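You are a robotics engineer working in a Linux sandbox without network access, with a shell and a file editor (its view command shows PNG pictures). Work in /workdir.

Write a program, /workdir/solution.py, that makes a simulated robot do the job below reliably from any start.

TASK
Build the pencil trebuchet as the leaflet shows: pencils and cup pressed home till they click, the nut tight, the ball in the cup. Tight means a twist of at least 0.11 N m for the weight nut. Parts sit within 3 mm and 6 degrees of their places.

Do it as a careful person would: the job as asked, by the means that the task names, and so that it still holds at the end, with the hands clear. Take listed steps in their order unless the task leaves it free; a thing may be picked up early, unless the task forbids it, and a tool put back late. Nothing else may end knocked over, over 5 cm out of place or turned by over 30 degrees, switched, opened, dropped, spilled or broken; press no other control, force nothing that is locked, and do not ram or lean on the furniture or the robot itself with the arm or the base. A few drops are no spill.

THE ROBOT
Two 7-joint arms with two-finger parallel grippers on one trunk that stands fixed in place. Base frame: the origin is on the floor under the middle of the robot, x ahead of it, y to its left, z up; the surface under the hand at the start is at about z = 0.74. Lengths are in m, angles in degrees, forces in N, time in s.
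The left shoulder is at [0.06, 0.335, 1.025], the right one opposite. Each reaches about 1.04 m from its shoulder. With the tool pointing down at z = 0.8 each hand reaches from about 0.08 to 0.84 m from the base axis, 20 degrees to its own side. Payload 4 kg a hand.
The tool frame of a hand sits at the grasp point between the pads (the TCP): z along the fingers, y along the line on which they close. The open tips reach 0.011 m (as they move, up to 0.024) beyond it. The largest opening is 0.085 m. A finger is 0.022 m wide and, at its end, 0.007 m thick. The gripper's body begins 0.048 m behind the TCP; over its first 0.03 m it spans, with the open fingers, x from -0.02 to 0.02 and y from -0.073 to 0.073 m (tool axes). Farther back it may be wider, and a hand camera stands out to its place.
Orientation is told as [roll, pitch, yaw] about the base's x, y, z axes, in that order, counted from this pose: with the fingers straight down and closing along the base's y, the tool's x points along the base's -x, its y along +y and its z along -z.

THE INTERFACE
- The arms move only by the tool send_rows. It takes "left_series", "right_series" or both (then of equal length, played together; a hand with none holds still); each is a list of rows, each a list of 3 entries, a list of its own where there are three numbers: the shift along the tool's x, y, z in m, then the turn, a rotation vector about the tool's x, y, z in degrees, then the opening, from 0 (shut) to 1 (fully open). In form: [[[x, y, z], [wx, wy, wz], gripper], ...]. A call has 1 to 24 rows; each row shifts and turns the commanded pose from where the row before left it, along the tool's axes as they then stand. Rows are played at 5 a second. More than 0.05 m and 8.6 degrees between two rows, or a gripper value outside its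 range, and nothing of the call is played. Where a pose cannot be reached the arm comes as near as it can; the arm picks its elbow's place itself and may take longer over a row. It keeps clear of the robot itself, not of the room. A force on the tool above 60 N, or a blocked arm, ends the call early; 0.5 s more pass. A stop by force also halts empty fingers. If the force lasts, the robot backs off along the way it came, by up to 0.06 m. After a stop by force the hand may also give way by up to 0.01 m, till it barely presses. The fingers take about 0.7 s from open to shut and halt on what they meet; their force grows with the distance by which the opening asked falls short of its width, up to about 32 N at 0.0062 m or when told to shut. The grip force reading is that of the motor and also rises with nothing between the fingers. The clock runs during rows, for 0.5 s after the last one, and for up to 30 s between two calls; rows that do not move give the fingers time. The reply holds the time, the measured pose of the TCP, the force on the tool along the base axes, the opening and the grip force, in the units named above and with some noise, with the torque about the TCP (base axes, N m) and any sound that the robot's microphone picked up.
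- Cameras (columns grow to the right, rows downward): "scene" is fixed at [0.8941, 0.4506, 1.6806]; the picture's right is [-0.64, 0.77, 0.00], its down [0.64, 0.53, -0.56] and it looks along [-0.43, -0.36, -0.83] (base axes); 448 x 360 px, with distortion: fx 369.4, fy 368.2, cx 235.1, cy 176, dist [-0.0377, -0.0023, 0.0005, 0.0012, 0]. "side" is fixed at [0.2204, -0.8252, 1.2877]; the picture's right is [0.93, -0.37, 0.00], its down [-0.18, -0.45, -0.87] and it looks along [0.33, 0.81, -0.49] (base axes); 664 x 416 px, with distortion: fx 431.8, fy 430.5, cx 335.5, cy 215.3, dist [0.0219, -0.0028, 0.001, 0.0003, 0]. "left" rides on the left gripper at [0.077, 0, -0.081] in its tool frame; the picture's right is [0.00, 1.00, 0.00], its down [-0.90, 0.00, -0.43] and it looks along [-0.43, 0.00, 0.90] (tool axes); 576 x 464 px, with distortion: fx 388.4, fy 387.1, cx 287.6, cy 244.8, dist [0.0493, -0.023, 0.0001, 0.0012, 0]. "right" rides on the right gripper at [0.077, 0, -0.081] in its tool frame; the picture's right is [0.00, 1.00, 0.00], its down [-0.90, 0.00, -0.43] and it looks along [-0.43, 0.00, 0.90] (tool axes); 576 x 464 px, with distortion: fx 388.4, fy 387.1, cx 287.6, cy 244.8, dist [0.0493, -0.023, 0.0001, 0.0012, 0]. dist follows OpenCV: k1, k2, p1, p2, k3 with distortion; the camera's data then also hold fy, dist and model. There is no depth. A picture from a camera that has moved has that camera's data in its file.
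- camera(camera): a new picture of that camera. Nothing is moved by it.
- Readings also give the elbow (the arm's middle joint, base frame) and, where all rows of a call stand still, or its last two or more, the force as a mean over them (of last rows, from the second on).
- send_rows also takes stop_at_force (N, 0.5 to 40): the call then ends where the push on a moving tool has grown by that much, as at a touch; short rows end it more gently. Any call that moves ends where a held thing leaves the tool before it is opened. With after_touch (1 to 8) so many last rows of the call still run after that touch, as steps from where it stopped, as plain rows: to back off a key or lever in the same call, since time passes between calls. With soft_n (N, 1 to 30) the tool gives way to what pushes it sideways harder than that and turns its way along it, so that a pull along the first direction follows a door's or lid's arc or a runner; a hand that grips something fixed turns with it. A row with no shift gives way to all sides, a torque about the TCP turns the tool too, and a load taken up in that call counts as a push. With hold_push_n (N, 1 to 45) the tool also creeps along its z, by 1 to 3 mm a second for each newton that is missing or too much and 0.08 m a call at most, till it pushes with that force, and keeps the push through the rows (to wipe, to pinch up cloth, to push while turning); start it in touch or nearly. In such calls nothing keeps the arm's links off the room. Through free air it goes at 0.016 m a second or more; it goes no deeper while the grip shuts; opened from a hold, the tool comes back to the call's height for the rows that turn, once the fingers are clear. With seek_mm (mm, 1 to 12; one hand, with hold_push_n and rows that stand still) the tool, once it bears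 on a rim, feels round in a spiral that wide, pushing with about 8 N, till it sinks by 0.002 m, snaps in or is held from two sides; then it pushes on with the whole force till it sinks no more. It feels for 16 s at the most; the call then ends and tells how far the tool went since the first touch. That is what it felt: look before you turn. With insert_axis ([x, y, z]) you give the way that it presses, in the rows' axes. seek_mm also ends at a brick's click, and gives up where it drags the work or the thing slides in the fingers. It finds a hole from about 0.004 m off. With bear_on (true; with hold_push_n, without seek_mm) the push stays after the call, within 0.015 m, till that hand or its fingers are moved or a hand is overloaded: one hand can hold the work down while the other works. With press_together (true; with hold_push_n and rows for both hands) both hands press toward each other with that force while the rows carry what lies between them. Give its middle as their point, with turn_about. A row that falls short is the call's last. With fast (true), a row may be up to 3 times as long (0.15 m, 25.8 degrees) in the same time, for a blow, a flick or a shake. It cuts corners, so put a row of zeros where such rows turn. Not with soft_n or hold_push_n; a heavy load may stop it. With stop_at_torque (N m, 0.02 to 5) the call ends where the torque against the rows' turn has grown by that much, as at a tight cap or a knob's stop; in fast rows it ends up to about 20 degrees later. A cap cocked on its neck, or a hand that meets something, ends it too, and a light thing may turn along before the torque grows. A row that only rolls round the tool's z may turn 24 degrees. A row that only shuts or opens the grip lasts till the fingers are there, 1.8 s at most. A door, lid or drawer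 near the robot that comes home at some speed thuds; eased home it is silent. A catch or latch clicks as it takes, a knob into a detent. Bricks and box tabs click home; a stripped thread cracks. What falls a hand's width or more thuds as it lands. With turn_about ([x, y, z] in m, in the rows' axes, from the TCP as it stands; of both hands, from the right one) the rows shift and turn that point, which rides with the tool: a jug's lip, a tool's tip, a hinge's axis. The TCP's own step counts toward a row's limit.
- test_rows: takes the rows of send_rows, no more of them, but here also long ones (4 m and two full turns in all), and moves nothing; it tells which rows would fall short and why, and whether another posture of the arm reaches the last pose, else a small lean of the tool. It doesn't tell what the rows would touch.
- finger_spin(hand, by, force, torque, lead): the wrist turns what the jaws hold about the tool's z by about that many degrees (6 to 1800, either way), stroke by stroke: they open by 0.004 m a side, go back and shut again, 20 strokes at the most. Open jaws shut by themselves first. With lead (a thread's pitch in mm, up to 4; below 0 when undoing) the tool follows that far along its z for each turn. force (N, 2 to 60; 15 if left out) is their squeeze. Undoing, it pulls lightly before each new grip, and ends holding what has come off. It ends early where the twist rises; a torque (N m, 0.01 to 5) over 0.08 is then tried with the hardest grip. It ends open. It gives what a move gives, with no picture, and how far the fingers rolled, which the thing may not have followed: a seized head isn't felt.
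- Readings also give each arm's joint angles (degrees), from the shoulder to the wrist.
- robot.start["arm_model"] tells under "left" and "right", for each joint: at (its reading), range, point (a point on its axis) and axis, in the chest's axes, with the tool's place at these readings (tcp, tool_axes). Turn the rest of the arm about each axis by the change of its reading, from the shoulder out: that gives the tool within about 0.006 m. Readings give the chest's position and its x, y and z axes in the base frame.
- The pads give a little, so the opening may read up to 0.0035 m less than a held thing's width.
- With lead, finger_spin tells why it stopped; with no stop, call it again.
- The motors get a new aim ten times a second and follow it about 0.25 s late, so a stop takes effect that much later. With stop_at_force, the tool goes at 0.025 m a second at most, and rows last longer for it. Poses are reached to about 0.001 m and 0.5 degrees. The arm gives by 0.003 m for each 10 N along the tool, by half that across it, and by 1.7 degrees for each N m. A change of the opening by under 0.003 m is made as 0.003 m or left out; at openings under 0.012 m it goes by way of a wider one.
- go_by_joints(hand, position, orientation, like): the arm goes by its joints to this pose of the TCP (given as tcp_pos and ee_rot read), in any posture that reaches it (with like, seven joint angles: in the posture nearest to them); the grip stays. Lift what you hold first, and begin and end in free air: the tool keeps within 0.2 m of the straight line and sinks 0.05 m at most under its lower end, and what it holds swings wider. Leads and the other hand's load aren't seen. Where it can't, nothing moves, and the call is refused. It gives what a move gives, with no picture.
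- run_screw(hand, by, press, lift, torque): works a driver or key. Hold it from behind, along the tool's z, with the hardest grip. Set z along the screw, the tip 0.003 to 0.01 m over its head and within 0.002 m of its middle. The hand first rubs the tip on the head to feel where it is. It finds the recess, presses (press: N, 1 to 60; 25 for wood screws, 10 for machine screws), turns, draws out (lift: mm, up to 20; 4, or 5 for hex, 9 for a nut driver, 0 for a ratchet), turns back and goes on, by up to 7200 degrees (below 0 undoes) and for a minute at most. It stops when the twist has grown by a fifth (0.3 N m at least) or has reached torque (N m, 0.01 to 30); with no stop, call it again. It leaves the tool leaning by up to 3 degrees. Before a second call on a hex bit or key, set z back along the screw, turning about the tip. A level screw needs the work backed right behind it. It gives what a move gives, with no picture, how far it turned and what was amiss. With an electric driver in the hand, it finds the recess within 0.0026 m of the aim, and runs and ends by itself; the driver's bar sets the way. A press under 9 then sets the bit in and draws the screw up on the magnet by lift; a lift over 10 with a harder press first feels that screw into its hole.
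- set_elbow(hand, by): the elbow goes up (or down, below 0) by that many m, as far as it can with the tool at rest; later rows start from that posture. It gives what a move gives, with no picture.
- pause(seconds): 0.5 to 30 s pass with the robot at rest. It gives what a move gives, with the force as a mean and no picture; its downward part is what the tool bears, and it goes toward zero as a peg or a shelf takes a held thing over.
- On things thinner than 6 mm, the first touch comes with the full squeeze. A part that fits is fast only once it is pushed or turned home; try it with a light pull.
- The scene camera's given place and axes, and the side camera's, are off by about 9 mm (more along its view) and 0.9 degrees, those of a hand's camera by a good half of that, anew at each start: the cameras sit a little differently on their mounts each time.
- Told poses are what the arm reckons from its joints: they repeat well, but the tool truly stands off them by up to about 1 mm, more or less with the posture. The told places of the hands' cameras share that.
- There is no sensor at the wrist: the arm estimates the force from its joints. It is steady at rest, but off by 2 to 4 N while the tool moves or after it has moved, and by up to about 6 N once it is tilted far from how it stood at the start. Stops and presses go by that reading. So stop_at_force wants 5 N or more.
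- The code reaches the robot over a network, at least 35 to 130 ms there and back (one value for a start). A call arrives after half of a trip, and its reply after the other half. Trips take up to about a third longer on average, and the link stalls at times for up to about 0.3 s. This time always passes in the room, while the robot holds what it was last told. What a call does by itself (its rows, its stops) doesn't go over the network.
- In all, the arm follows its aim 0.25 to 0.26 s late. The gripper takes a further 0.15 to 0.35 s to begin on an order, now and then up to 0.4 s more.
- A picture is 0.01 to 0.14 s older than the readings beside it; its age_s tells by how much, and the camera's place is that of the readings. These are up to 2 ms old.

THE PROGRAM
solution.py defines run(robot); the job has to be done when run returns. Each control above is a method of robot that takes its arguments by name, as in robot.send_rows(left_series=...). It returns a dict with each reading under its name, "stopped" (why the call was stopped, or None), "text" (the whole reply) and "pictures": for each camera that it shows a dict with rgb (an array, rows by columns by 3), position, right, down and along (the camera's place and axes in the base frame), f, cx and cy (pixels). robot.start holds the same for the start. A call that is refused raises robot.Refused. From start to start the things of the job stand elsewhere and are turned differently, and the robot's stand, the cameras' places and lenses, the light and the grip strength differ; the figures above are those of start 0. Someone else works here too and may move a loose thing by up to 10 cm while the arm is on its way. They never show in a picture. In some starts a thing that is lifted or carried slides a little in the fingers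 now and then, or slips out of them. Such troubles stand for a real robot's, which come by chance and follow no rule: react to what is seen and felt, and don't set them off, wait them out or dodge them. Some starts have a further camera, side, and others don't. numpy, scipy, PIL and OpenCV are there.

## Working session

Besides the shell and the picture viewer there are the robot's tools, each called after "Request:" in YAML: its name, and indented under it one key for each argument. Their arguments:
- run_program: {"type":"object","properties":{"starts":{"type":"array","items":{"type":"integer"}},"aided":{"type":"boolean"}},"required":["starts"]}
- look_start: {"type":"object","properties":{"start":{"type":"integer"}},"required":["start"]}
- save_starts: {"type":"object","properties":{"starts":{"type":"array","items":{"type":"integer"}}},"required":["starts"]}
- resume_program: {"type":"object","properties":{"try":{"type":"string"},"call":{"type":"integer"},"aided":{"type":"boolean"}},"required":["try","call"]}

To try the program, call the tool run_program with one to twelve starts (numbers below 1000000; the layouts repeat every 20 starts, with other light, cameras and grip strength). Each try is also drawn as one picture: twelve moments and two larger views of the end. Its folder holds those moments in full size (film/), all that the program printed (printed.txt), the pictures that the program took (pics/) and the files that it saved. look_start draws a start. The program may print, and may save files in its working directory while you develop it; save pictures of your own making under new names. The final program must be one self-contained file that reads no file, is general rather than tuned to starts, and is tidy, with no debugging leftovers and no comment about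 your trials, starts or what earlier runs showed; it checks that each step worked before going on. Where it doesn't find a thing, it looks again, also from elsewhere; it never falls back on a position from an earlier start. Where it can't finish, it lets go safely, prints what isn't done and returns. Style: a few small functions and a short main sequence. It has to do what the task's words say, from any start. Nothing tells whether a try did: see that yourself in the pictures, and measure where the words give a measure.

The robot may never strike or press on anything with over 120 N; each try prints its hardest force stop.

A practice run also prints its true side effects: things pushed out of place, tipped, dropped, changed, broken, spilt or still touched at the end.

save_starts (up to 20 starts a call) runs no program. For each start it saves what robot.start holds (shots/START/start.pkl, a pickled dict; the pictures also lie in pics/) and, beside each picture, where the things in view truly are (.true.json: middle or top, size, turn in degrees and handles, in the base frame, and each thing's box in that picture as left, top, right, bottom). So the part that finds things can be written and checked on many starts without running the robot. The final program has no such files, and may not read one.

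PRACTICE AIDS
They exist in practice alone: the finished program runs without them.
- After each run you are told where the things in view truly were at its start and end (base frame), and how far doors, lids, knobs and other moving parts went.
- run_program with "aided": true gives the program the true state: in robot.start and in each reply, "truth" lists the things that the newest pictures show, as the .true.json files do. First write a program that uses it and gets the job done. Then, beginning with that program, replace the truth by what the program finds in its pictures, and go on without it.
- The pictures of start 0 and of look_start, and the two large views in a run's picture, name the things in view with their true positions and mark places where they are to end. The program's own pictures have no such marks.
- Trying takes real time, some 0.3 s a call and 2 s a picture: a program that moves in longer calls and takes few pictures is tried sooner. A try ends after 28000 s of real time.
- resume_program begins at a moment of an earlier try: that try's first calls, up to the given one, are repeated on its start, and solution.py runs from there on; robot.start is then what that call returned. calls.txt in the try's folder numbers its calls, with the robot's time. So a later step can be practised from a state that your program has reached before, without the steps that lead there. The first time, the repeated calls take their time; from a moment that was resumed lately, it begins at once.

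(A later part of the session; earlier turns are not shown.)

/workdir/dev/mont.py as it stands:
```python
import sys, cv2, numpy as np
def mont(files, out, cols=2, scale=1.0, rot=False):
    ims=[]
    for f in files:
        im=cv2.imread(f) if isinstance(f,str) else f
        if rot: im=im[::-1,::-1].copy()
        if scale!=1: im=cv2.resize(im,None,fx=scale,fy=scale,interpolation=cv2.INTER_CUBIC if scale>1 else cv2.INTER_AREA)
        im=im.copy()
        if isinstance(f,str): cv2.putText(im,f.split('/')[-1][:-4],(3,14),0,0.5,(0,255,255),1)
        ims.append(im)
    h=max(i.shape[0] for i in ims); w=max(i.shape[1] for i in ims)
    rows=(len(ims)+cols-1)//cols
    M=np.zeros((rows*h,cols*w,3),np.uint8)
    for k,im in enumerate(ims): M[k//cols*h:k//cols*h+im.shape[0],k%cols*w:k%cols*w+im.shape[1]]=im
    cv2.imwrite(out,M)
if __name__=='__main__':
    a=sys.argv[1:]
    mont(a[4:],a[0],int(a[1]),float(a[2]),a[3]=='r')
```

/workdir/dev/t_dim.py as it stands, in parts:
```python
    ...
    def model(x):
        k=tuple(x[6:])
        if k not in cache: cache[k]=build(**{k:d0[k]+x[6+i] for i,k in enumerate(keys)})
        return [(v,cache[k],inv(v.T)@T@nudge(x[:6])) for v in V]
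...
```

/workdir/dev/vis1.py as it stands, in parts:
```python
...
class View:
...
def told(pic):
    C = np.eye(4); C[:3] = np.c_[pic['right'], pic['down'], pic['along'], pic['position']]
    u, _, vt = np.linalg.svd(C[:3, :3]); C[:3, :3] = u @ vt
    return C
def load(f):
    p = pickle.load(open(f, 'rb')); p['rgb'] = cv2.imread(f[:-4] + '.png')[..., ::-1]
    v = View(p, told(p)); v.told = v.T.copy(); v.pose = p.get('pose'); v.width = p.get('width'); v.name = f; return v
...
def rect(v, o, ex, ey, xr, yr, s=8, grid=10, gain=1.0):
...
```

View /workdir/pics/m1.png

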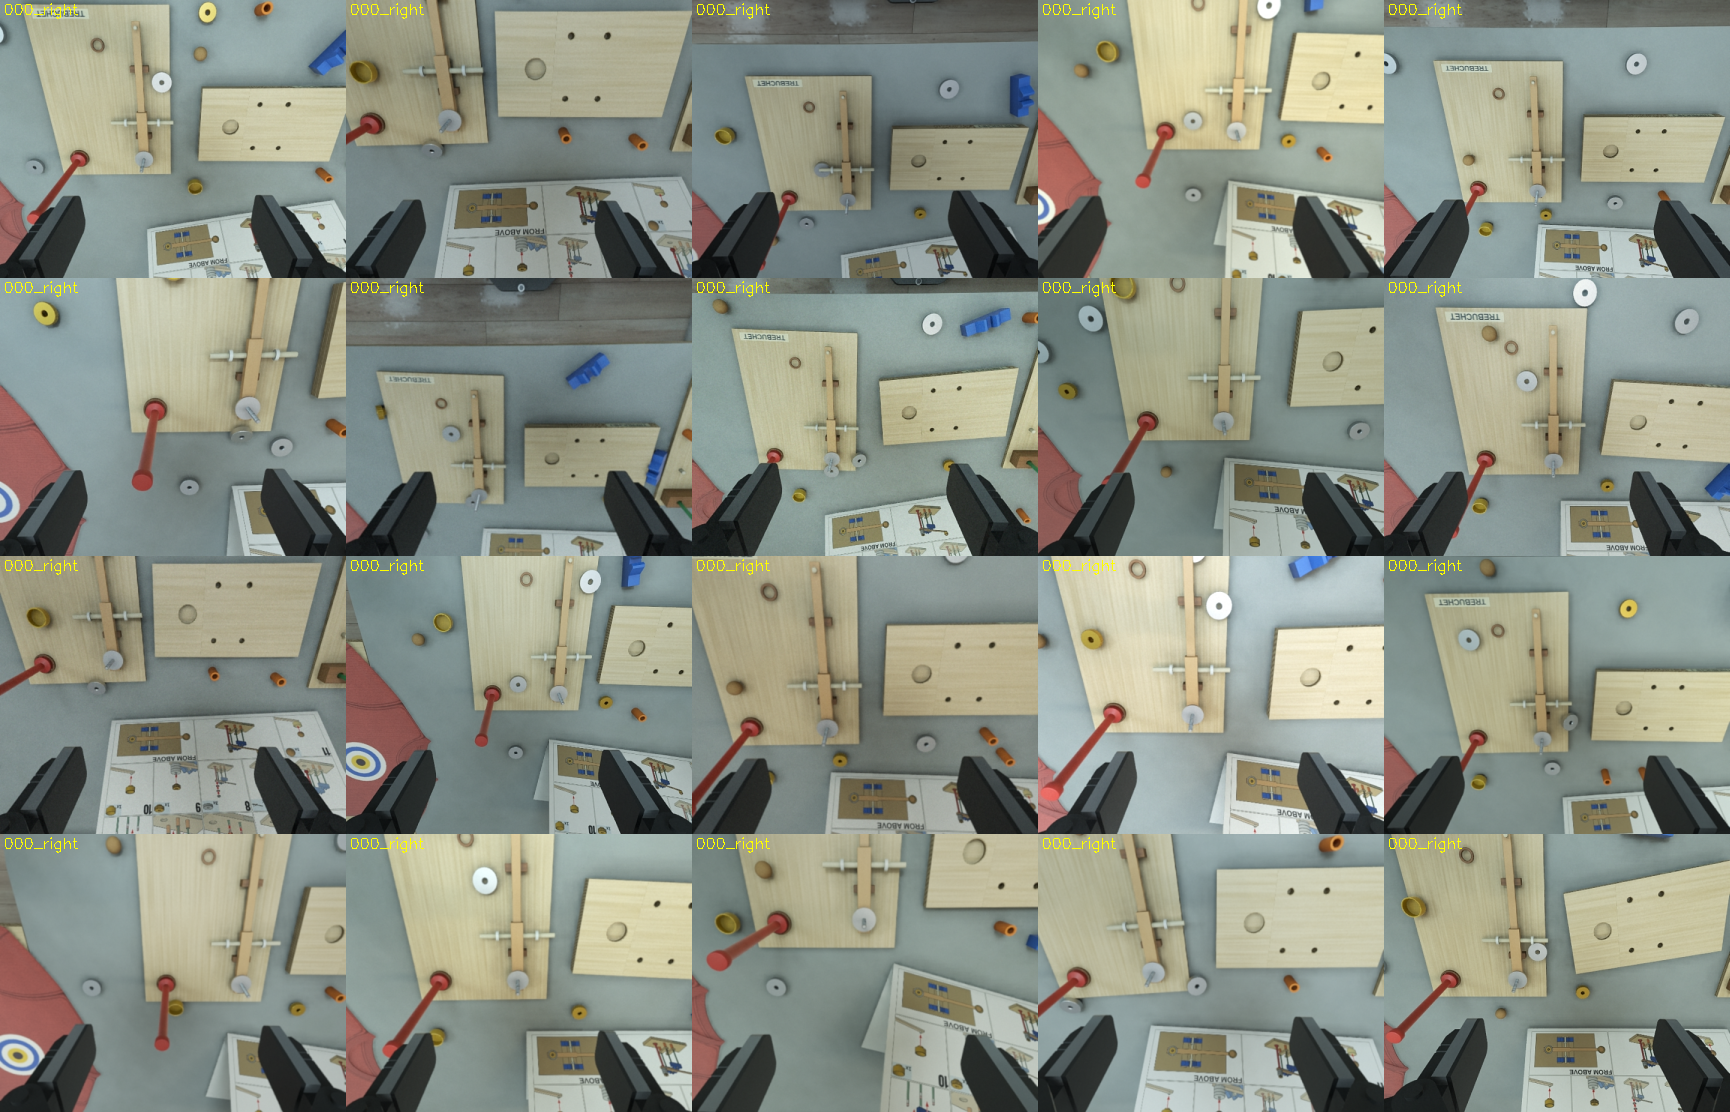

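```bash
mkdir -p /workdir/src && cd /workdir/src && cat > a_geom.py <<'EOF'
"""Builds the pencil trebuchet with two arms and their hand cameras.

Every part is a small solid model. Its pose comes from fitting the model's edges to pictures, and the
same models make the height map on which grasps and paths are planned. Lengths are in mm, angles in degrees.
"""
import cv2
import numpy as np
from scipy.spatial.transform import Rotation

X, Y, Z = np.eye(3)
SAME = np.eye(4)
TABLE = 740.0


class Trouble(Exception):
    """A step did not go as planned."""


# ---------------------------------------------------------------- poses

def unit(v):
    return v / (np.linalg.norm(v, axis=-1, keepdims=True) + 1e-12)


def shift(p):
    T = np.tile(SAME, np.shape(p)[:-1] + (1, 1))
    T[..., :3, 3] = p
    return T


def at(x=0.0, y=0.0, z=0.0):
    return shift([x, y, z])


def turn(axis, angle=1.0):
    v = np.multiply.outer(np.asarray(angle, float), axis)
    T = shift(0 * v)
    T[..., :3, :3] = Rotation.from_rotvec(v.reshape(-1, 3), degrees=True).as_matrix().reshape(v.shape + (3,))
    return T


def nudge(v):
    T = shift(v[:3])
    T[:3, :3] = cv2.Rodrigues(np.radians(v[3:6]))[0]
    return T


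def inv(T):
    return np.linalg.inv(T)


def apply(T, points):
    return points @ np.swapaxes(T[..., :3, :3], -1, -2) + (T[..., None, :3, 3] if T.ndim > 2 else T[:3, 3])


def rotvec(T):
    return Rotation.from_matrix(T[..., :3, :3]).as_rotvec(degrees=True)


def angle(a, b):
    return np.degrees(np.arccos(np.clip(np.sum(a * b, -1), -1, 1)))


def apart(A, B):
    return np.linalg.norm(A[..., :3, 3] - B[..., :3, 3], axis=-1)


def combine(*families):
    """Every product of one pose from each family."""
    poses = SAME[None]
    for family in families:
        poses = (poses[:, None] @ np.reshape(family, (-1, 4, 4))).reshape(-1, 4, 4)
    return poses


# ---------------------------------------------------------------- solid models

class Solid:
    """A convex body: an anticlockwise outline, scaled at a row of heights."""

    def __init__(self, outline, profile, T=SAME):
        outline = np.array(outline, float)
        V = np.array([apply(T, np.c_[outline * k, np.full(len(outline), z)]) for k, z in profile])
        W = np.roll(V, -1, 1)
        side = unit(np.cross(W[:-1] - V[:-1], V[1:] - V[:-1]))
        cap = np.broadcast_to(T[:3, 2], side[:1].shape)
        N = np.concatenate([-cap, side, cap])
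        planes = np.dstack([N, -np.sum(N * np.concatenate([V[:1], V]), 2)])
        self.planes = np.vstack([planes[0, :1], *planes[1:-1], planes[-1, :1]])
        self.corners = V.reshape(-1, 3)
        a, b = np.vstack([*V, *V[:-1]]), np.vstack([*W, *V[1:]])
        n1, n2 = np.vstack([*N[:-1], *np.roll(side, 1, 1)]), np.vstack([*N[1:], *side])
        count = np.ceil(np.linalg.norm(b - a, axis=1) ** 0.75 / 1.6).astype(int)
        i = np.repeat(np.arange(len(a)), count)
        t = np.concatenate([(np.arange(c) + 0.5) / c for c in count])[:, None]
        self.edges = np.stack([a[i] + t * (b - a)[i], unit(b - a)[i], n1[i], n2[i]], 1)

    def depth(self, points):
        return points @ self.planes[:, :3].T + self.planes[:, 3]


def circle(n=24):
    a = np.arange(n) * 2 * np.pi / n
    return np.c_[np.cos(a), np.sin(a)]


def lathe(*profile, T=SAME):
    return Solid(circle() * 1.006, profile, T)


def rod(r, z0, z1, T=SAME):
    return lathe((r, z0), (r, z1), T=T)


def prism(outline, z0, z1, T=SAME):
    return Solid(outline, [(1, z0), (1, z1)], T)


def box(x0, x1, y0, y1, z0, z1, T=SAME):
    return prism([(x0, y0), (x1, y0), (x1, y1), (x0, y1)], z0, z1, T)


def rim(r, T):
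    """The edge of a hole in a face that looks along z."""
    c = np.c_[circle(), np.zeros(24)]
    up = np.tile(T[:3, 2], (24, 1))
    return np.stack([apply(T, c * r), np.cross(up, c @ T[:3, :3].T), up, 0 * up], 1)


class Shape:
    """Solids and hole rims. Each edge sample holds its place, its direction and the normals of its two faces."""

    def __init__(self, solids, rims=()):
        self.solids = solids
        self.corners = np.vstack([s.corners for s in solids])
        bare = []
        for solid in solids:
            edges = solid.edges
            for other in solids:
                if other is not solid:
                    edges = edges[other.depth(edges[:, 0]).max(1) > 0.01]
            bare.append(edges)
        self.edges = np.concatenate(bare + list(rims))

    def hides(self, points, eye, grow=-0.15):
        hidden = np.zeros(len(points), bool)
        for solid in self.solids:
            a, b = solid.depth(points) - grow, solid.depth(eye) - grow
            t = a / (a - b + 1e-12)
            hidden |= ~((a > 0) & (b > 0)).any(1) & (np.where(a > 0, t, 0).max(1) < np.where(b > 0, t, 1).min(1))
        return hidden

    def contour(self, eye):
        """The edge samples that show from the eye."""
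        P, _, n1, n2 = self.edges.transpose(1, 0, 2)
        f1, f2 = np.sum(n1 * (eye - P), 1) > 0, np.sum(n2 * (eye - P), 1) > 0
        edges = self.edges[(f1 != f2) | (f1 & (np.sum(n1 * n2, 1) < 0.88))]
        sunk = ~edges[:, 3].any(1)
        return edges[~self.hides(edges[:, 0] + 3 * unit(eye - edges[:, 0]) * sunk[:, None], eye)]
EOF
cat > /workdir/dev/survey0.py <<'EOF'
import pickle, os, time
DOWN = np.diag([-1.0, 1.0, -1.0, 1.0])
MOUNT = at(77, 0, -81) @ turn(Y, -25.4) @ turn(Z, 90)
class Hand:
    def __init__(self, robot, name):
        self.robot, self.name = robot, name
        self.side = 1 if name == 'left' else -1
        self.shoulder = np.array([60, 335 * self.side, 1025.0])
        self.read(robot.start); self.aim = self.pose; self.n = 0
    def read(self, reply):
        roll, pitch, yaw = reply[self.name + '_ee_rot']
        self.pose = shift(np.multiply(reply[self.name + '_tcp_pos'], 1000)) @ turn(Z, yaw) @ turn(Y, pitch) @ turn(X, roll) @ DOWN
        self.width = reply[self.name + '_grip_width'] * 1000; self.q = reply[self.name + '_joint angles']
        return reply
    def joints(self, T):
        z = T[..., :3, 2]; d = T[..., :3, 3] - 310 * z - self.shoulder; L = np.linalg.norm(d, axis=-1, keepdims=True); u = d / L
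        a = np.minimum((421**2 - 314**2 + L * L) / (2 * L), 421)
        f = unit(d - a * u - np.sqrt(421**2 - a * a) * unit(Z - u[..., 2:] * u))
        return L[..., 0], angle(f, z), np.degrees(np.arctan2(np.sum(f * T[..., :3, 1], -1), np.sum(f * T[..., :3, 0], -1)))
    def strain(self, T):
        L, bend, roll = self.joints(T)
        return np.max([(L - 660) / 60, (340 - L) / 60, (bend - 92) / 20, (22 - bend) / 15, (abs(roll) - 145) / 25, 0 * L], 0)
    def line(self, A, B):
        swing = A[:3, :3].T @ unit(np.cross(A[:3, 2], B[:3, 2])) * angle(A[:3, 2], B[:3, 2])
        twist = rotvec(inv(A @ turn(swing)) @ B)[2]; out = []
        for tw in (twist, twist - 360 * np.sign(twist)):
            n = int(np.ceil(max(1e-6, apart(A, B) / 40, np.hypot(np.linalg.norm(swing), tw) / 8))); k = np.arange(n + 1) / n
            P = shift(np.outer(k, B[:3, 3] - A[:3, 3])) @ A @ turn(swing, k) @ turn(Z, tw * k)
            out.append((max(178, np.abs(np.unwrap(self.joints(P)[2], period=360)).max()) + n * 0.01, P[1:]))
        return min(out, key=lambda o: o[0])[1]
    def play(self, poses):
        for i in range(0, len(poses), 24):
            rows = []
            for T in poses[i:i + 24]:
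                D = inv(self.aim) @ T; self.aim = T
                rows.append([(D[:3, 3] / 1000).tolist(), rotvec(D).tolist(), 1.0])
            r = self.read(self.robot.send_rows(**{self.name + '_series': rows}))
            if r['stopped'] or 'out of reach' in r['text']:
                print('SHORT', self.name, self.aim[:3, 3].round(), r['stopped'], [l[40:] for l in r['text'].split('\n') if 'reach' in l]); self.aim = self.pose; return
    def shot(self, tag):
        self.read(self.robot.pause(seconds=0.5))
        pic = dict(self.robot.camera(camera=self.name)['pictures'][self.name]); name = f'{tag}_{self.name}_{self.n:02d}'; self.n += 1
        cv2.imwrite(name + '.png', pic.pop('rgb')[..., ::-1]); pic.update(pose=self.pose, width=self.width, q=self.q, hand=self.name)
        pickle.dump(pic, open(name + '.pkl', 'wb'))
def run(robot):
    t = time.time(); a = np.random.rand(600, 600); [a @ a for _ in range(10)]
    print('cpus', os.cpu_count(), os.getcwd(), os.path.exists('/workdir/dev/vis1.py'), round(time.time() - t, 2), os.uname().nodename)
    pickle.dump(robot.start['truth'], open('truth.pkl', 'wb'))
    hands = [Hand(robot, n) for n in ('left', 'right')]
    L, R = hands
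    R.play(R.line(R.aim, at(z=1100 - R.aim[2, 3]) @ R.aim))
    L.play(L.line(L.aim, at(z=1100 - L.aim[2, 3]) @ L.aim))
    park = lambda h: h.play(h.line(h.aim, at(260, 520 * h.side, 1090) @ turn(Z, 130 * h.side) @ DOWN))
    park(R)
    base = np.array([t for t in robot.start['truth'] if t['name'] == 'trebuchet base'][0]['centre']) * 1000 + [0, -5, 11]
    for h in hands:
        for x, y in [(330, 30), (330, 260), (330, 490), (660, 490), (660, 260), (660, 30)]:
            P = combine(at(x, y * h.side, TABLE), turn(Z, np.arange(0, 360, 15)), turn(Y, np.arange(-10, 31, 5)), DOWN @ inv(MOUNT @ at(z=430)) @ SAME)
            P = combine(at(x, y * h.side, TABLE), turn(Z, np.arange(0, 360, 15)), turn(Y, np.arange(0, 31, 5)), DOWN @ turn(Y, -25.4) @ turn(Z, 90) @ at(z=-430) @ inv(MOUNT))
            cost = 3 * h.strain(P) + angle((P @ MOUNT)[:, :3, 2], -Z) / 15 + abs(h.joints(P)[2] - h.joints(h.aim)[2]) / 200 + 10 * (P[:, 2, 3] < 1030)
            h.play(h.line(h.aim, P[cost.argmin()])); h.shot('survey')
        az = np.degrees(np.arctan2(*(base - h.shoulder)[1::-1]))
        for yaw, d, lean in [(180, 170, 28), (180, 260, 0), (90, 170, 0), (35, 180, -20), (35, 250, 15), (270, 170, 0)]:
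            T = shift(base) @ turn(Z, az + yaw * h.side) @ turn(Y, lean) @ DOWN @ turn(Y, -25.4) @ turn(Z, 90) @ at(z=-d) @ inv(MOUNT)
            if T[2, 3] < h.aim[2, 3] - 100:
                h.play(h.line(h.aim, at(z=100) @ T))
            h.play(h.line(h.aim, T)); h.shot('cal')
        h.play(h.line(h.aim, at(-50, 0, 1050 - h.aim[2, 3]) @ h.aim))
        park(h)
EOF
cd /workdir; cat src/a_geom.py dev/survey0.py > solution.py; python3 -c "
import solution as s, pickle, numpy as np
class R:
    start=pickle.load(open('shots/0/start.pkl','rb'))
for n in ('left','right'):
  h=s.Hand(R,n)
  for base in ([415,122*h.side,762],[572,-100*h.side,762]):
    base=np.array(base,float); az = np.degrees(np.arctan2(*(base - h.shoulder)[1::-1]))
    for yaw, d, lean in [(180, 170, 28), (180, 260, 0), (90, 170, 0), (35, 180, -20), (35, 250, 15), (270, 170, 0)]:
        T = s.shift(base) @ s.turn(s.Z, az + yaw * h.side) @ s.turn(s.Y, lean) @ s.DOWN @ s.turn(s.Y, -25.4) @ s.turn(s.Z, 90) @ s.at(z=-d) @ s.inv(s.MOUNT)
        print(n,T[:3,3].round(),np.round(h.joints(T)),s.angle((T@s.MOUNT)[:3,2],-s.Z).round())
  break
"
```

```text
left [383. 141. 824.] [ 242.   18. -180.] 3.0
left [445. 104. 916.] [491.  56.  -0.] 25.0
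left [417. 125. 835.] [431.  39. -91.] 25.0
left [387. 120. 839.] [331.  20. -86.] 45.0
left [423. 123. 910.] [ 523.   70. -154.] 10.0
left [413. 119. 835.] [431.  39.  91.] 25.0
left [543. -76. 824.] [494.  13.   0.] 3.0
left [ 598. -122.  916.] [734. 103.   0.] 25.0
left [575. -97. 835.] [682.  75. -90.] 25.0
left [544. -97. 839.] [ 577.   42. -124.] 45.0
left [ 580. -101.  910.] [ 768.  117. -146.] 10.0
left [ 569. -103.  835.] [682.  75.  90.] 25.0
```

```bash
cd /workdir; python3 - <<'EOF'
s=open('dev/survey0.py').read()
i=s.index("        az = np.degrees"); j=s.index("            if T[2, 3] < h.aim")
s=s[:i]+'''        used = []
        for roll, d in [(0, 250), (80, 170), (150, 240), (0, 170), (-80, 240), (-150, 170)]:
            P = combine(shift(base), turn(Z, np.arange(0, 360, 15)), turn(Y, np.arange(-20, 31, 10)), turn(X, [-15, 0, 15]), DOWN @ turn(Y, -25.4) @ turn(Z, 90) @ at(z=-d) @ inv(MOUNT))
            new = np.min([angle(P[:, :3, 2], U[:3, 2]) + 0.5 * angle((P @ MOUNT)[:, :3, 2], (U @ MOUNT)[:3, 2]) for U in used + [DOWN]], 0)
            cost = 4 * h.strain(P) + abs(h.joints(P)[2] + roll * h.side) / 30 - new / 30 + np.maximum(angle((P @ MOUNT)[:, :3, 2], -Z) - 35, 0) / 5
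            T = P[cost.argmin()]; used.append(T)
'''+s[j:]
open('dev/survey0.py','w').write(s)
EOF
cat src/a_geom.py dev/survey0.py > solution.py
```

```text
(no output)
```

Request:
run_program:
  starts: [20]
  aided: true

```text
start 20: the program ran to its end; ended at 105 s after 81 calls; force stops 0; side effects: none; picture: runs/010_start20/film.png
truly, at the start (base frame, m): trebuchet base middle [0.521, 0.041, 0.751], turned -89.0 degrees; pencil grip middle [0.389, 0.226, 0.766], turned -56.0 degrees; pencil grip middle [0.34, 0.142, 0.757], turned 161.0 degrees; pencil grip middle [0.316, 0.202, 0.757], turned 176.0 degrees; pencil grip middle [0.48, 0.436, 0.757], turned 170.0 degrees; cross brace middle [0.488, 0.328, 0.762], turned 0.0 degrees; bearing block middle [0.652, 0.129, 0.759], turned 4.0 degrees; cross brace middle [0.433, 0.328, 0.762], turned 0.0 degrees; bearing block middle [0.397, -0.06, 0.759], turned 68.0 degrees; red prop middle [0.61, -0.323, 0.835], turned -90.0 degrees; throwing arm middle [0.496, -0.193, 0.79], turned 0.0 degrees; steel weight middle [0.403, -0.407, 0.744], turned 69.0 degrees; steel weight middle [0.615, -0.155, 0.753], turned 89.0 degrees; steel weight middle [0.329, -0.051, 0.744], turned -77.0 degrees; cork ball middle [0.41, 0.063, 0.751], turned 79.0 degrees; green pencil middle [0.615, 0.376, 0.838], turned -90.0 degrees
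truly, at the end (base frame, m): trebuchet base middle [0.521, 0.041, 0.751], turned -89.0 degrees; pencil grip middle [0.389, 0.226, 0.766], turned -56.0 degrees; pencil grip middle [0.34, 0.142, 0.757], turned 161.0 degrees; pencil grip middle [0.316, 0.202, 0.757], turned 176.0 degrees; pencil grip middle [0.48, 0.436, 0.757], turned 170.0 degrees; cross brace middle [0.488, 0.328, 0.762], turned 0.0 degrees; bearing block middle [0.652, 0.129, 0.759], turned 4.0 degrees; cross brace middle [0.433, 0.328, 0.762], turned 0.0 degrees; bearing block middle [0.397, -0.06, 0.759], turned 68.0 degrees; red prop middle [0.61, -0.323, 0.835], turned -90.0 degrees; throwing arm middle [0.496, -0.193, 0.79], turned 0.0 degrees; steel weight middle [0.403, -0.407, 0.744], turned 69.0 degrees; steel weight middle [0.615, -0.155, 0.753], turned 89.0 degrees; steel weight middle [0.329, -0.051, 0.744], turned -77.0 degrees; cork ball middle [0.41, 0.063, 0.751], turned 79.0 degrees; green pencil middle [0.615, 0.376, 0.838], turned -90.0 degrees
cpus 2 /workdir/runs/010_start20 True 0.11 vm
SHORT left [ 314.  518. 1064.] stopped in row 6 (left hand): the arm was blocked (forearm on something outside); the commanded pose is now the measured one []
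SHORT left [ 637.  513. 1064.] stopped in row 3 (left hand): the arm was blocked; the commanded pose is now the measured one []
SHORT left [ 260.  520. 1090.] stopped in row 13 (left hand): the arm was blocked (upper arm on something outside); the commanded pose is now the measured one []
```

View /workdir/runs/010_start20/film.png

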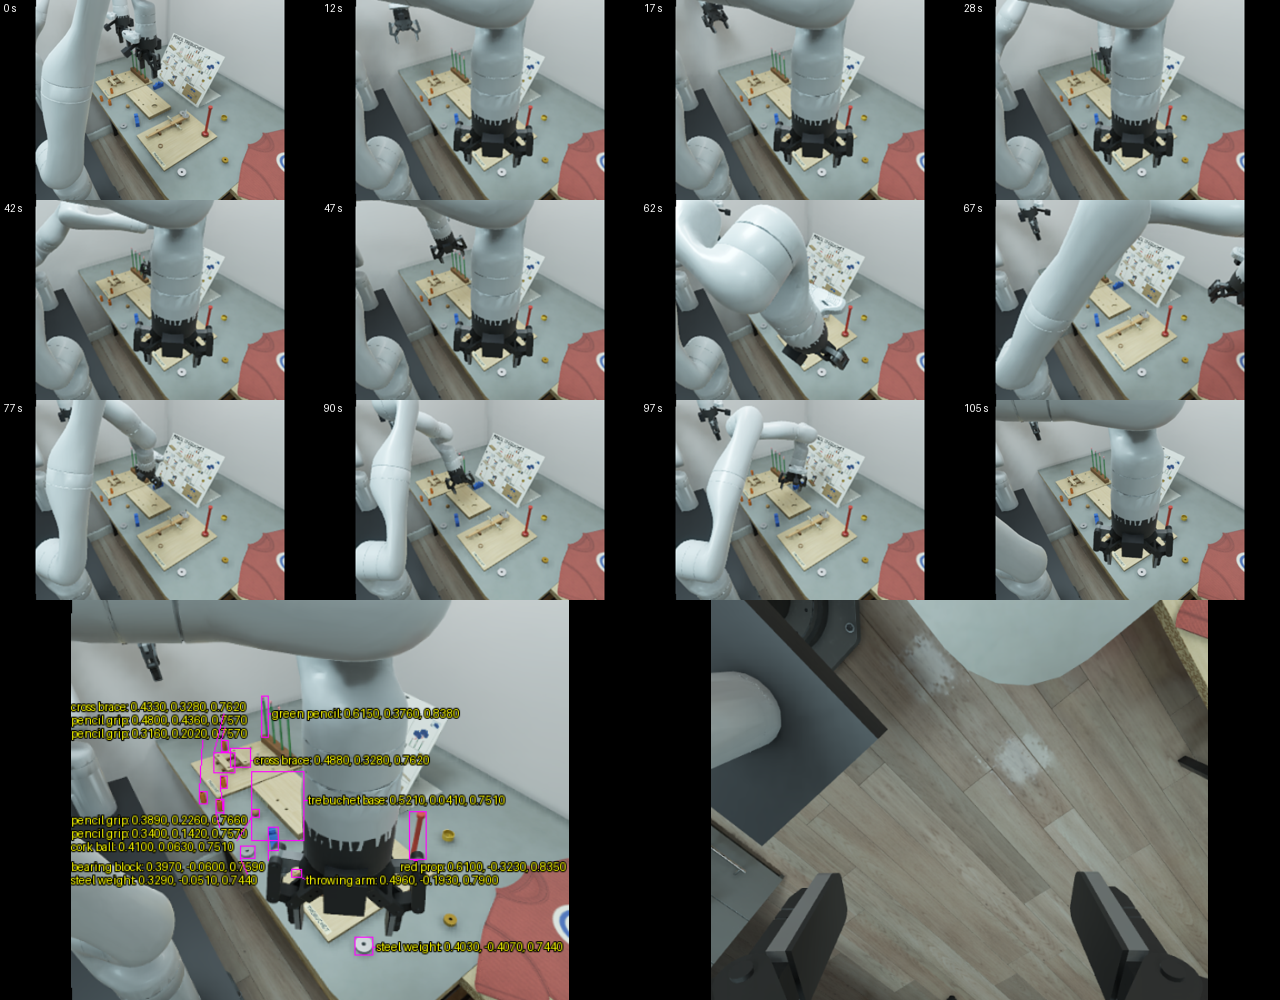

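```bash
cd /workdir/runs/010_start20; python3 - <<'EOF'
import pickle,glob,numpy as np
for f in sorted(glob.glob('*_left_*.pkl')+glob.glob('*_right_*.pkl'),key=lambda f:f.split('_',1)[1]):
    p=pickle.load(open(f,'rb')); print(f,p['pose'][:3,3].round(),p['pose'][:3,2].round(2),np.round(p['q']).astype(int))
EOF
ls film; head -12 calls.txt | cut -c1-200
```

```text
survey_left_00.pkl [ 358.   46. 1064.] [-0.37 -0.21 -0.91] [ -2  30 -51  79  -1  87 104]
survey_left_01.pkl [ 339.  292. 1064.] [-0.11 -0.41 -0.9 ] [-50   6 -36 104 -19  84 122]
survey_left_02.pkl [ 317.  486. 1064.] [ 0.17 -0.38 -0.91] [-68   6 -16 102 -20  84 122]
survey_left_03.pkl [ 363.  489. 1066.] [ 0.18 -0.36 -0.91] [-63  10 -18  98 -20  82 113]
survey_left_04.pkl [ 652.  293. 1065.] [ 0.12 -0.41 -0.91] [-20  38 -24  56 -10  81  77]
survey_left_05.pkl [ 653.   63. 1065.] [ 0.11 -0.41 -0.91] [  4  40 -23  53  -6  74  56]
cal_left_06.pkl [561.  66. 902.] [-0.06 -0.26 -0.96] [ 15  41  -8  77 -11  61  -1]
cal_left_07.pkl [542.  37. 833.] [-0.25  0.06 -0.97] [ 20  59 -23  56  14  82  66]
cal_left_08.pkl [528.  92. 889.] [-0.16 -0.52 -0.84] [-18  51 -49  86   4  54 111]
cal_left_09.pkl [498.  42. 831.] [ 0.31 -0.01 -0.95] [ 48  36  12 105   8  25  13]
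cal_left_10.pkl [542.   8. 896.] [ 0.01  0.31 -0.95] [ 55  55  35  55 -12  84 -60]
cal_left_11.pkl [497.  16. 827.] [ 0.34  0.25 -0.91] [  79   53   51   92  -20   45 -102]
survey_right_00.pkl [ 339.  -62. 1066.] [-0.11  0.41 -0.91] [ -1   8 -29 101 -22  68  85]
survey_right_01.pkl [ 314. -287. 1065.] [ 0.21  0.37 -0.91] [-27 -14  -4 120 -27  73  91]
survey_right_02.pkl [ 298. -497. 1064.] [ 0.41  0.11 -0.91] [-45 -10  14 117 -24  67  81]
survey_right_03.pkl [ 636. -514. 1064.] [ 0.3   0.3  -0.91] [-29  35   1  59 -25  80  78]
survey_right_04.pkl [ 643. -290. 1064.] [ 0.21  0.37 -0.9 ] [-11  30  -5  68 -22  73  72]
survey_right_05.pkl [ 652.  -62. 1065.] [ 0.11  0.41 -0.9 ] [ 10  39 -10  53 -16  75  60]
cal_right_06.pkl [512.  -4. 905.] [ 0.25  0.34 -0.91] [ 31  28   1 103 -22  27   5]
cal_right_07.pkl [540.  10. 827.] [-0.25  0.33 -0.91] [ 12  56 -23  67  -6  64  69]
cal_right_08.pkl [540. -15. 889.] [-0.28  0.47 -0.84] [ -2  56 -41  69   0  67 121]
cal_right_09.pkl [503.  43. 834.] [ 0.22 -0.13 -0.97] [53 46  9 80 10 51  7]
cal_right_10.pkl [470.  60. 890.] [ 0.53 -0.12 -0.84] [ 84  42  39  95   9  38 -52]
cal_right_11.pkl [539.  31. 833.] [-0.22  0.13 -0.97] [  45   59   37   59  -44   82 -130]
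00_0s.png
01_12s.png
02_17s.png
03_28s.png
04_42s.png
05_47s.png
06_62s.png
07_67s.png
08_77s.png
09_90s.png
10_97s.png
11_105s.png
1 1.1 s send_rows
2 2.0 s send_rows
3 6.0 s send_rows
4 7.9 s send_rows
5 8.9 s pause
6 8.9 s camera
7 10.9 s send_rows
8 12.0 s pause
9 12.0 s camera
10 13.9 s send_rows
11 14.9 s pause
12 15.0 s camera
```

```bash
cd /workdir; cat > dev/common.py <<'EOF'
import sys,pickle,glob,json,os,time
sys.path.insert(0,'/workdir'); sys.path.insert(0,'/workdir/dev')
import numpy as np, cv2
from mont import mont
np.set_printoptions(suppress=True,linewidth=160,precision=2)
def fk(side,q):
    from scipy.spatial.transform import Rotation as Ro
    m=pickle.load(open('/workdir/shots/0/start.pkl','rb'))['arm_model'][side]
    P=np.array(m['point']+[m['tcp']],float); A=np.array(m['axis'],float)
    for i in range(7):
        R=Ro.from_rotvec(A[i]*(q[i]-m['at'][i]),degrees=True)
        P[i+1:]=R.apply(P[i+1:]-P[i])+P[i]
        if i<6: A[i+1:]=R.apply(A[i+1:])
    return (P+[0,0,1.0248])*1000
def loadpic(f):
    p=pickle.load(open(f,'rb')); p['rgb']=np.ascontiguousarray(cv2.imread(f[:-4]+'.png')[...,::-1]); return p
EOF
cd dev; python3 - <<'EOF'
from common import *
for f in sorted(glob.glob('/workdir/runs/010_start20/*_left_*.pkl'))[6:]:
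    p=loadpic(f); P=fk('left',p['q']); print(f[-18:],'elbow',P[3].round(),'wrist',P[5].round(),'tcp',P[7].round())
import vis1
I=[]
for s in (0,20,2,3,8,16):
  for c in ('scene','side'):
    st=pickle.load(open(f'/workdir/shots/{s}/start.pkl','rb'))
    if c not in st['pictures'] or len(I)>=8: continue
    pic=st['pictures'][c]; v=vis1.View(pic,vis1.told(pic))
    im=vis1.rect(v,[0,0,.74],[1,0,0],[0,1,0],(0,1200),(-900,900),s=0.34,grid=100); cv2.putText(im,f'{s} {c}',(100,40),0,0.8,(0,0,255),2); I.append(im)
mont(I,'/workdir/pics/m1.png',4)
EOF
```

```text
survey_left_00.pkl elbow [ 268.  346. 1391.] wrist [ 471.  110. 1345.] tcp [ 358.   46. 1065.]
survey_left_01.pkl elbow [  80.  363. 1444.] wrist [ 372.  420. 1344.] tcp [ 339.  292. 1064.]
survey_left_02.pkl elbow [  72.  375. 1443.] wrist [ 265.  604. 1346.] tcp [ 317.  487. 1064.]
survey_left_03.pkl elbow [  87.  395. 1440.] wrist [ 305.  602. 1348.] tcp [ 363.  489. 1066.]
survey_left_04.pkl elbow [ 301.  425. 1356.] wrist [ 616.  419. 1345.] tcp [ 652.  293. 1065.]
survey_left_05.pkl elbow [ 329.  315. 1348.] wrist [ 618.  190. 1346.] tcp [ 652.   63. 1065.]
```

View /workdir/pics/m1.png

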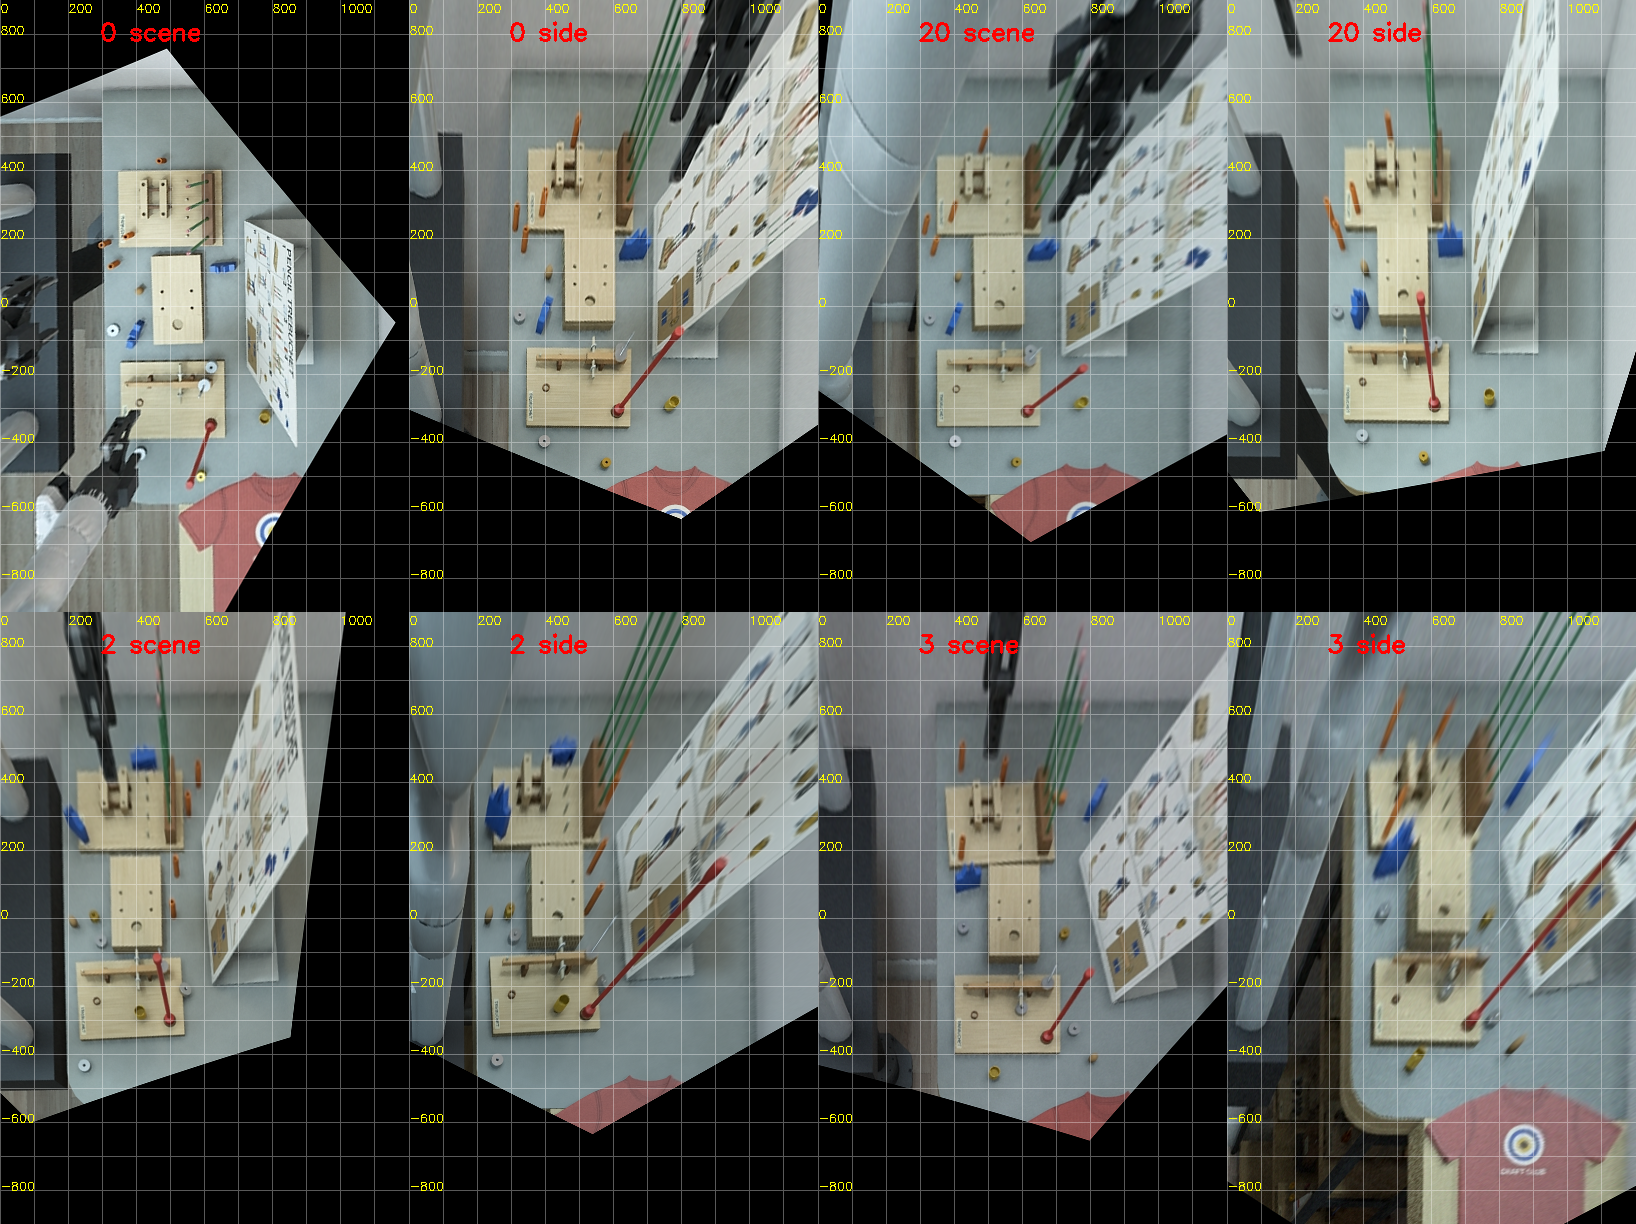

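```bash
cd /workdir; python3 - <<'EOF'
s=open('dev/survey0.py').read()
s=s.replace("(abs(roll) - 145) / 25, 0 * L], 0)","(abs(roll) - 145) / 25, (T[..., 1, 3] - 310 * T[..., 1, 2] - 440) / 30, (T[..., 1, 3] - 420) / 20, 0 * L], 0)")
s=s.replace("at(260, 520 * h.side, 1090) @ turn(Z, 130 * h.side)","at(240, 410 * h.side, 1100) @ turn(Z, 100 * h.side)")
s=s.replace("            P = combine(at(x, y * h.side, TABLE), turn(Z, np.arange(0, 360, 15)), turn(Y, np.arange(-10, 31, 5)), DOWN @ inv(MOUNT @ at(z=430)) @ SAME)\n","")
s=s.replace("turn(Y, np.arange(0, 31, 5)), DOWN","turn(Y, np.arange(0, 31, 5)), turn(X, [-15, 0, 15]), DOWN")
s=s.replace("(330, 490), (660, 490)","(330, 470), (660, 470)")
s=s.replace("    print('cpus'","    #print('cpus'")
open('dev/survey0.py','w').write(s)
EOF
cat src/a_geom.py dev/survey0.py > solution.py
```

```text
(no output)
```

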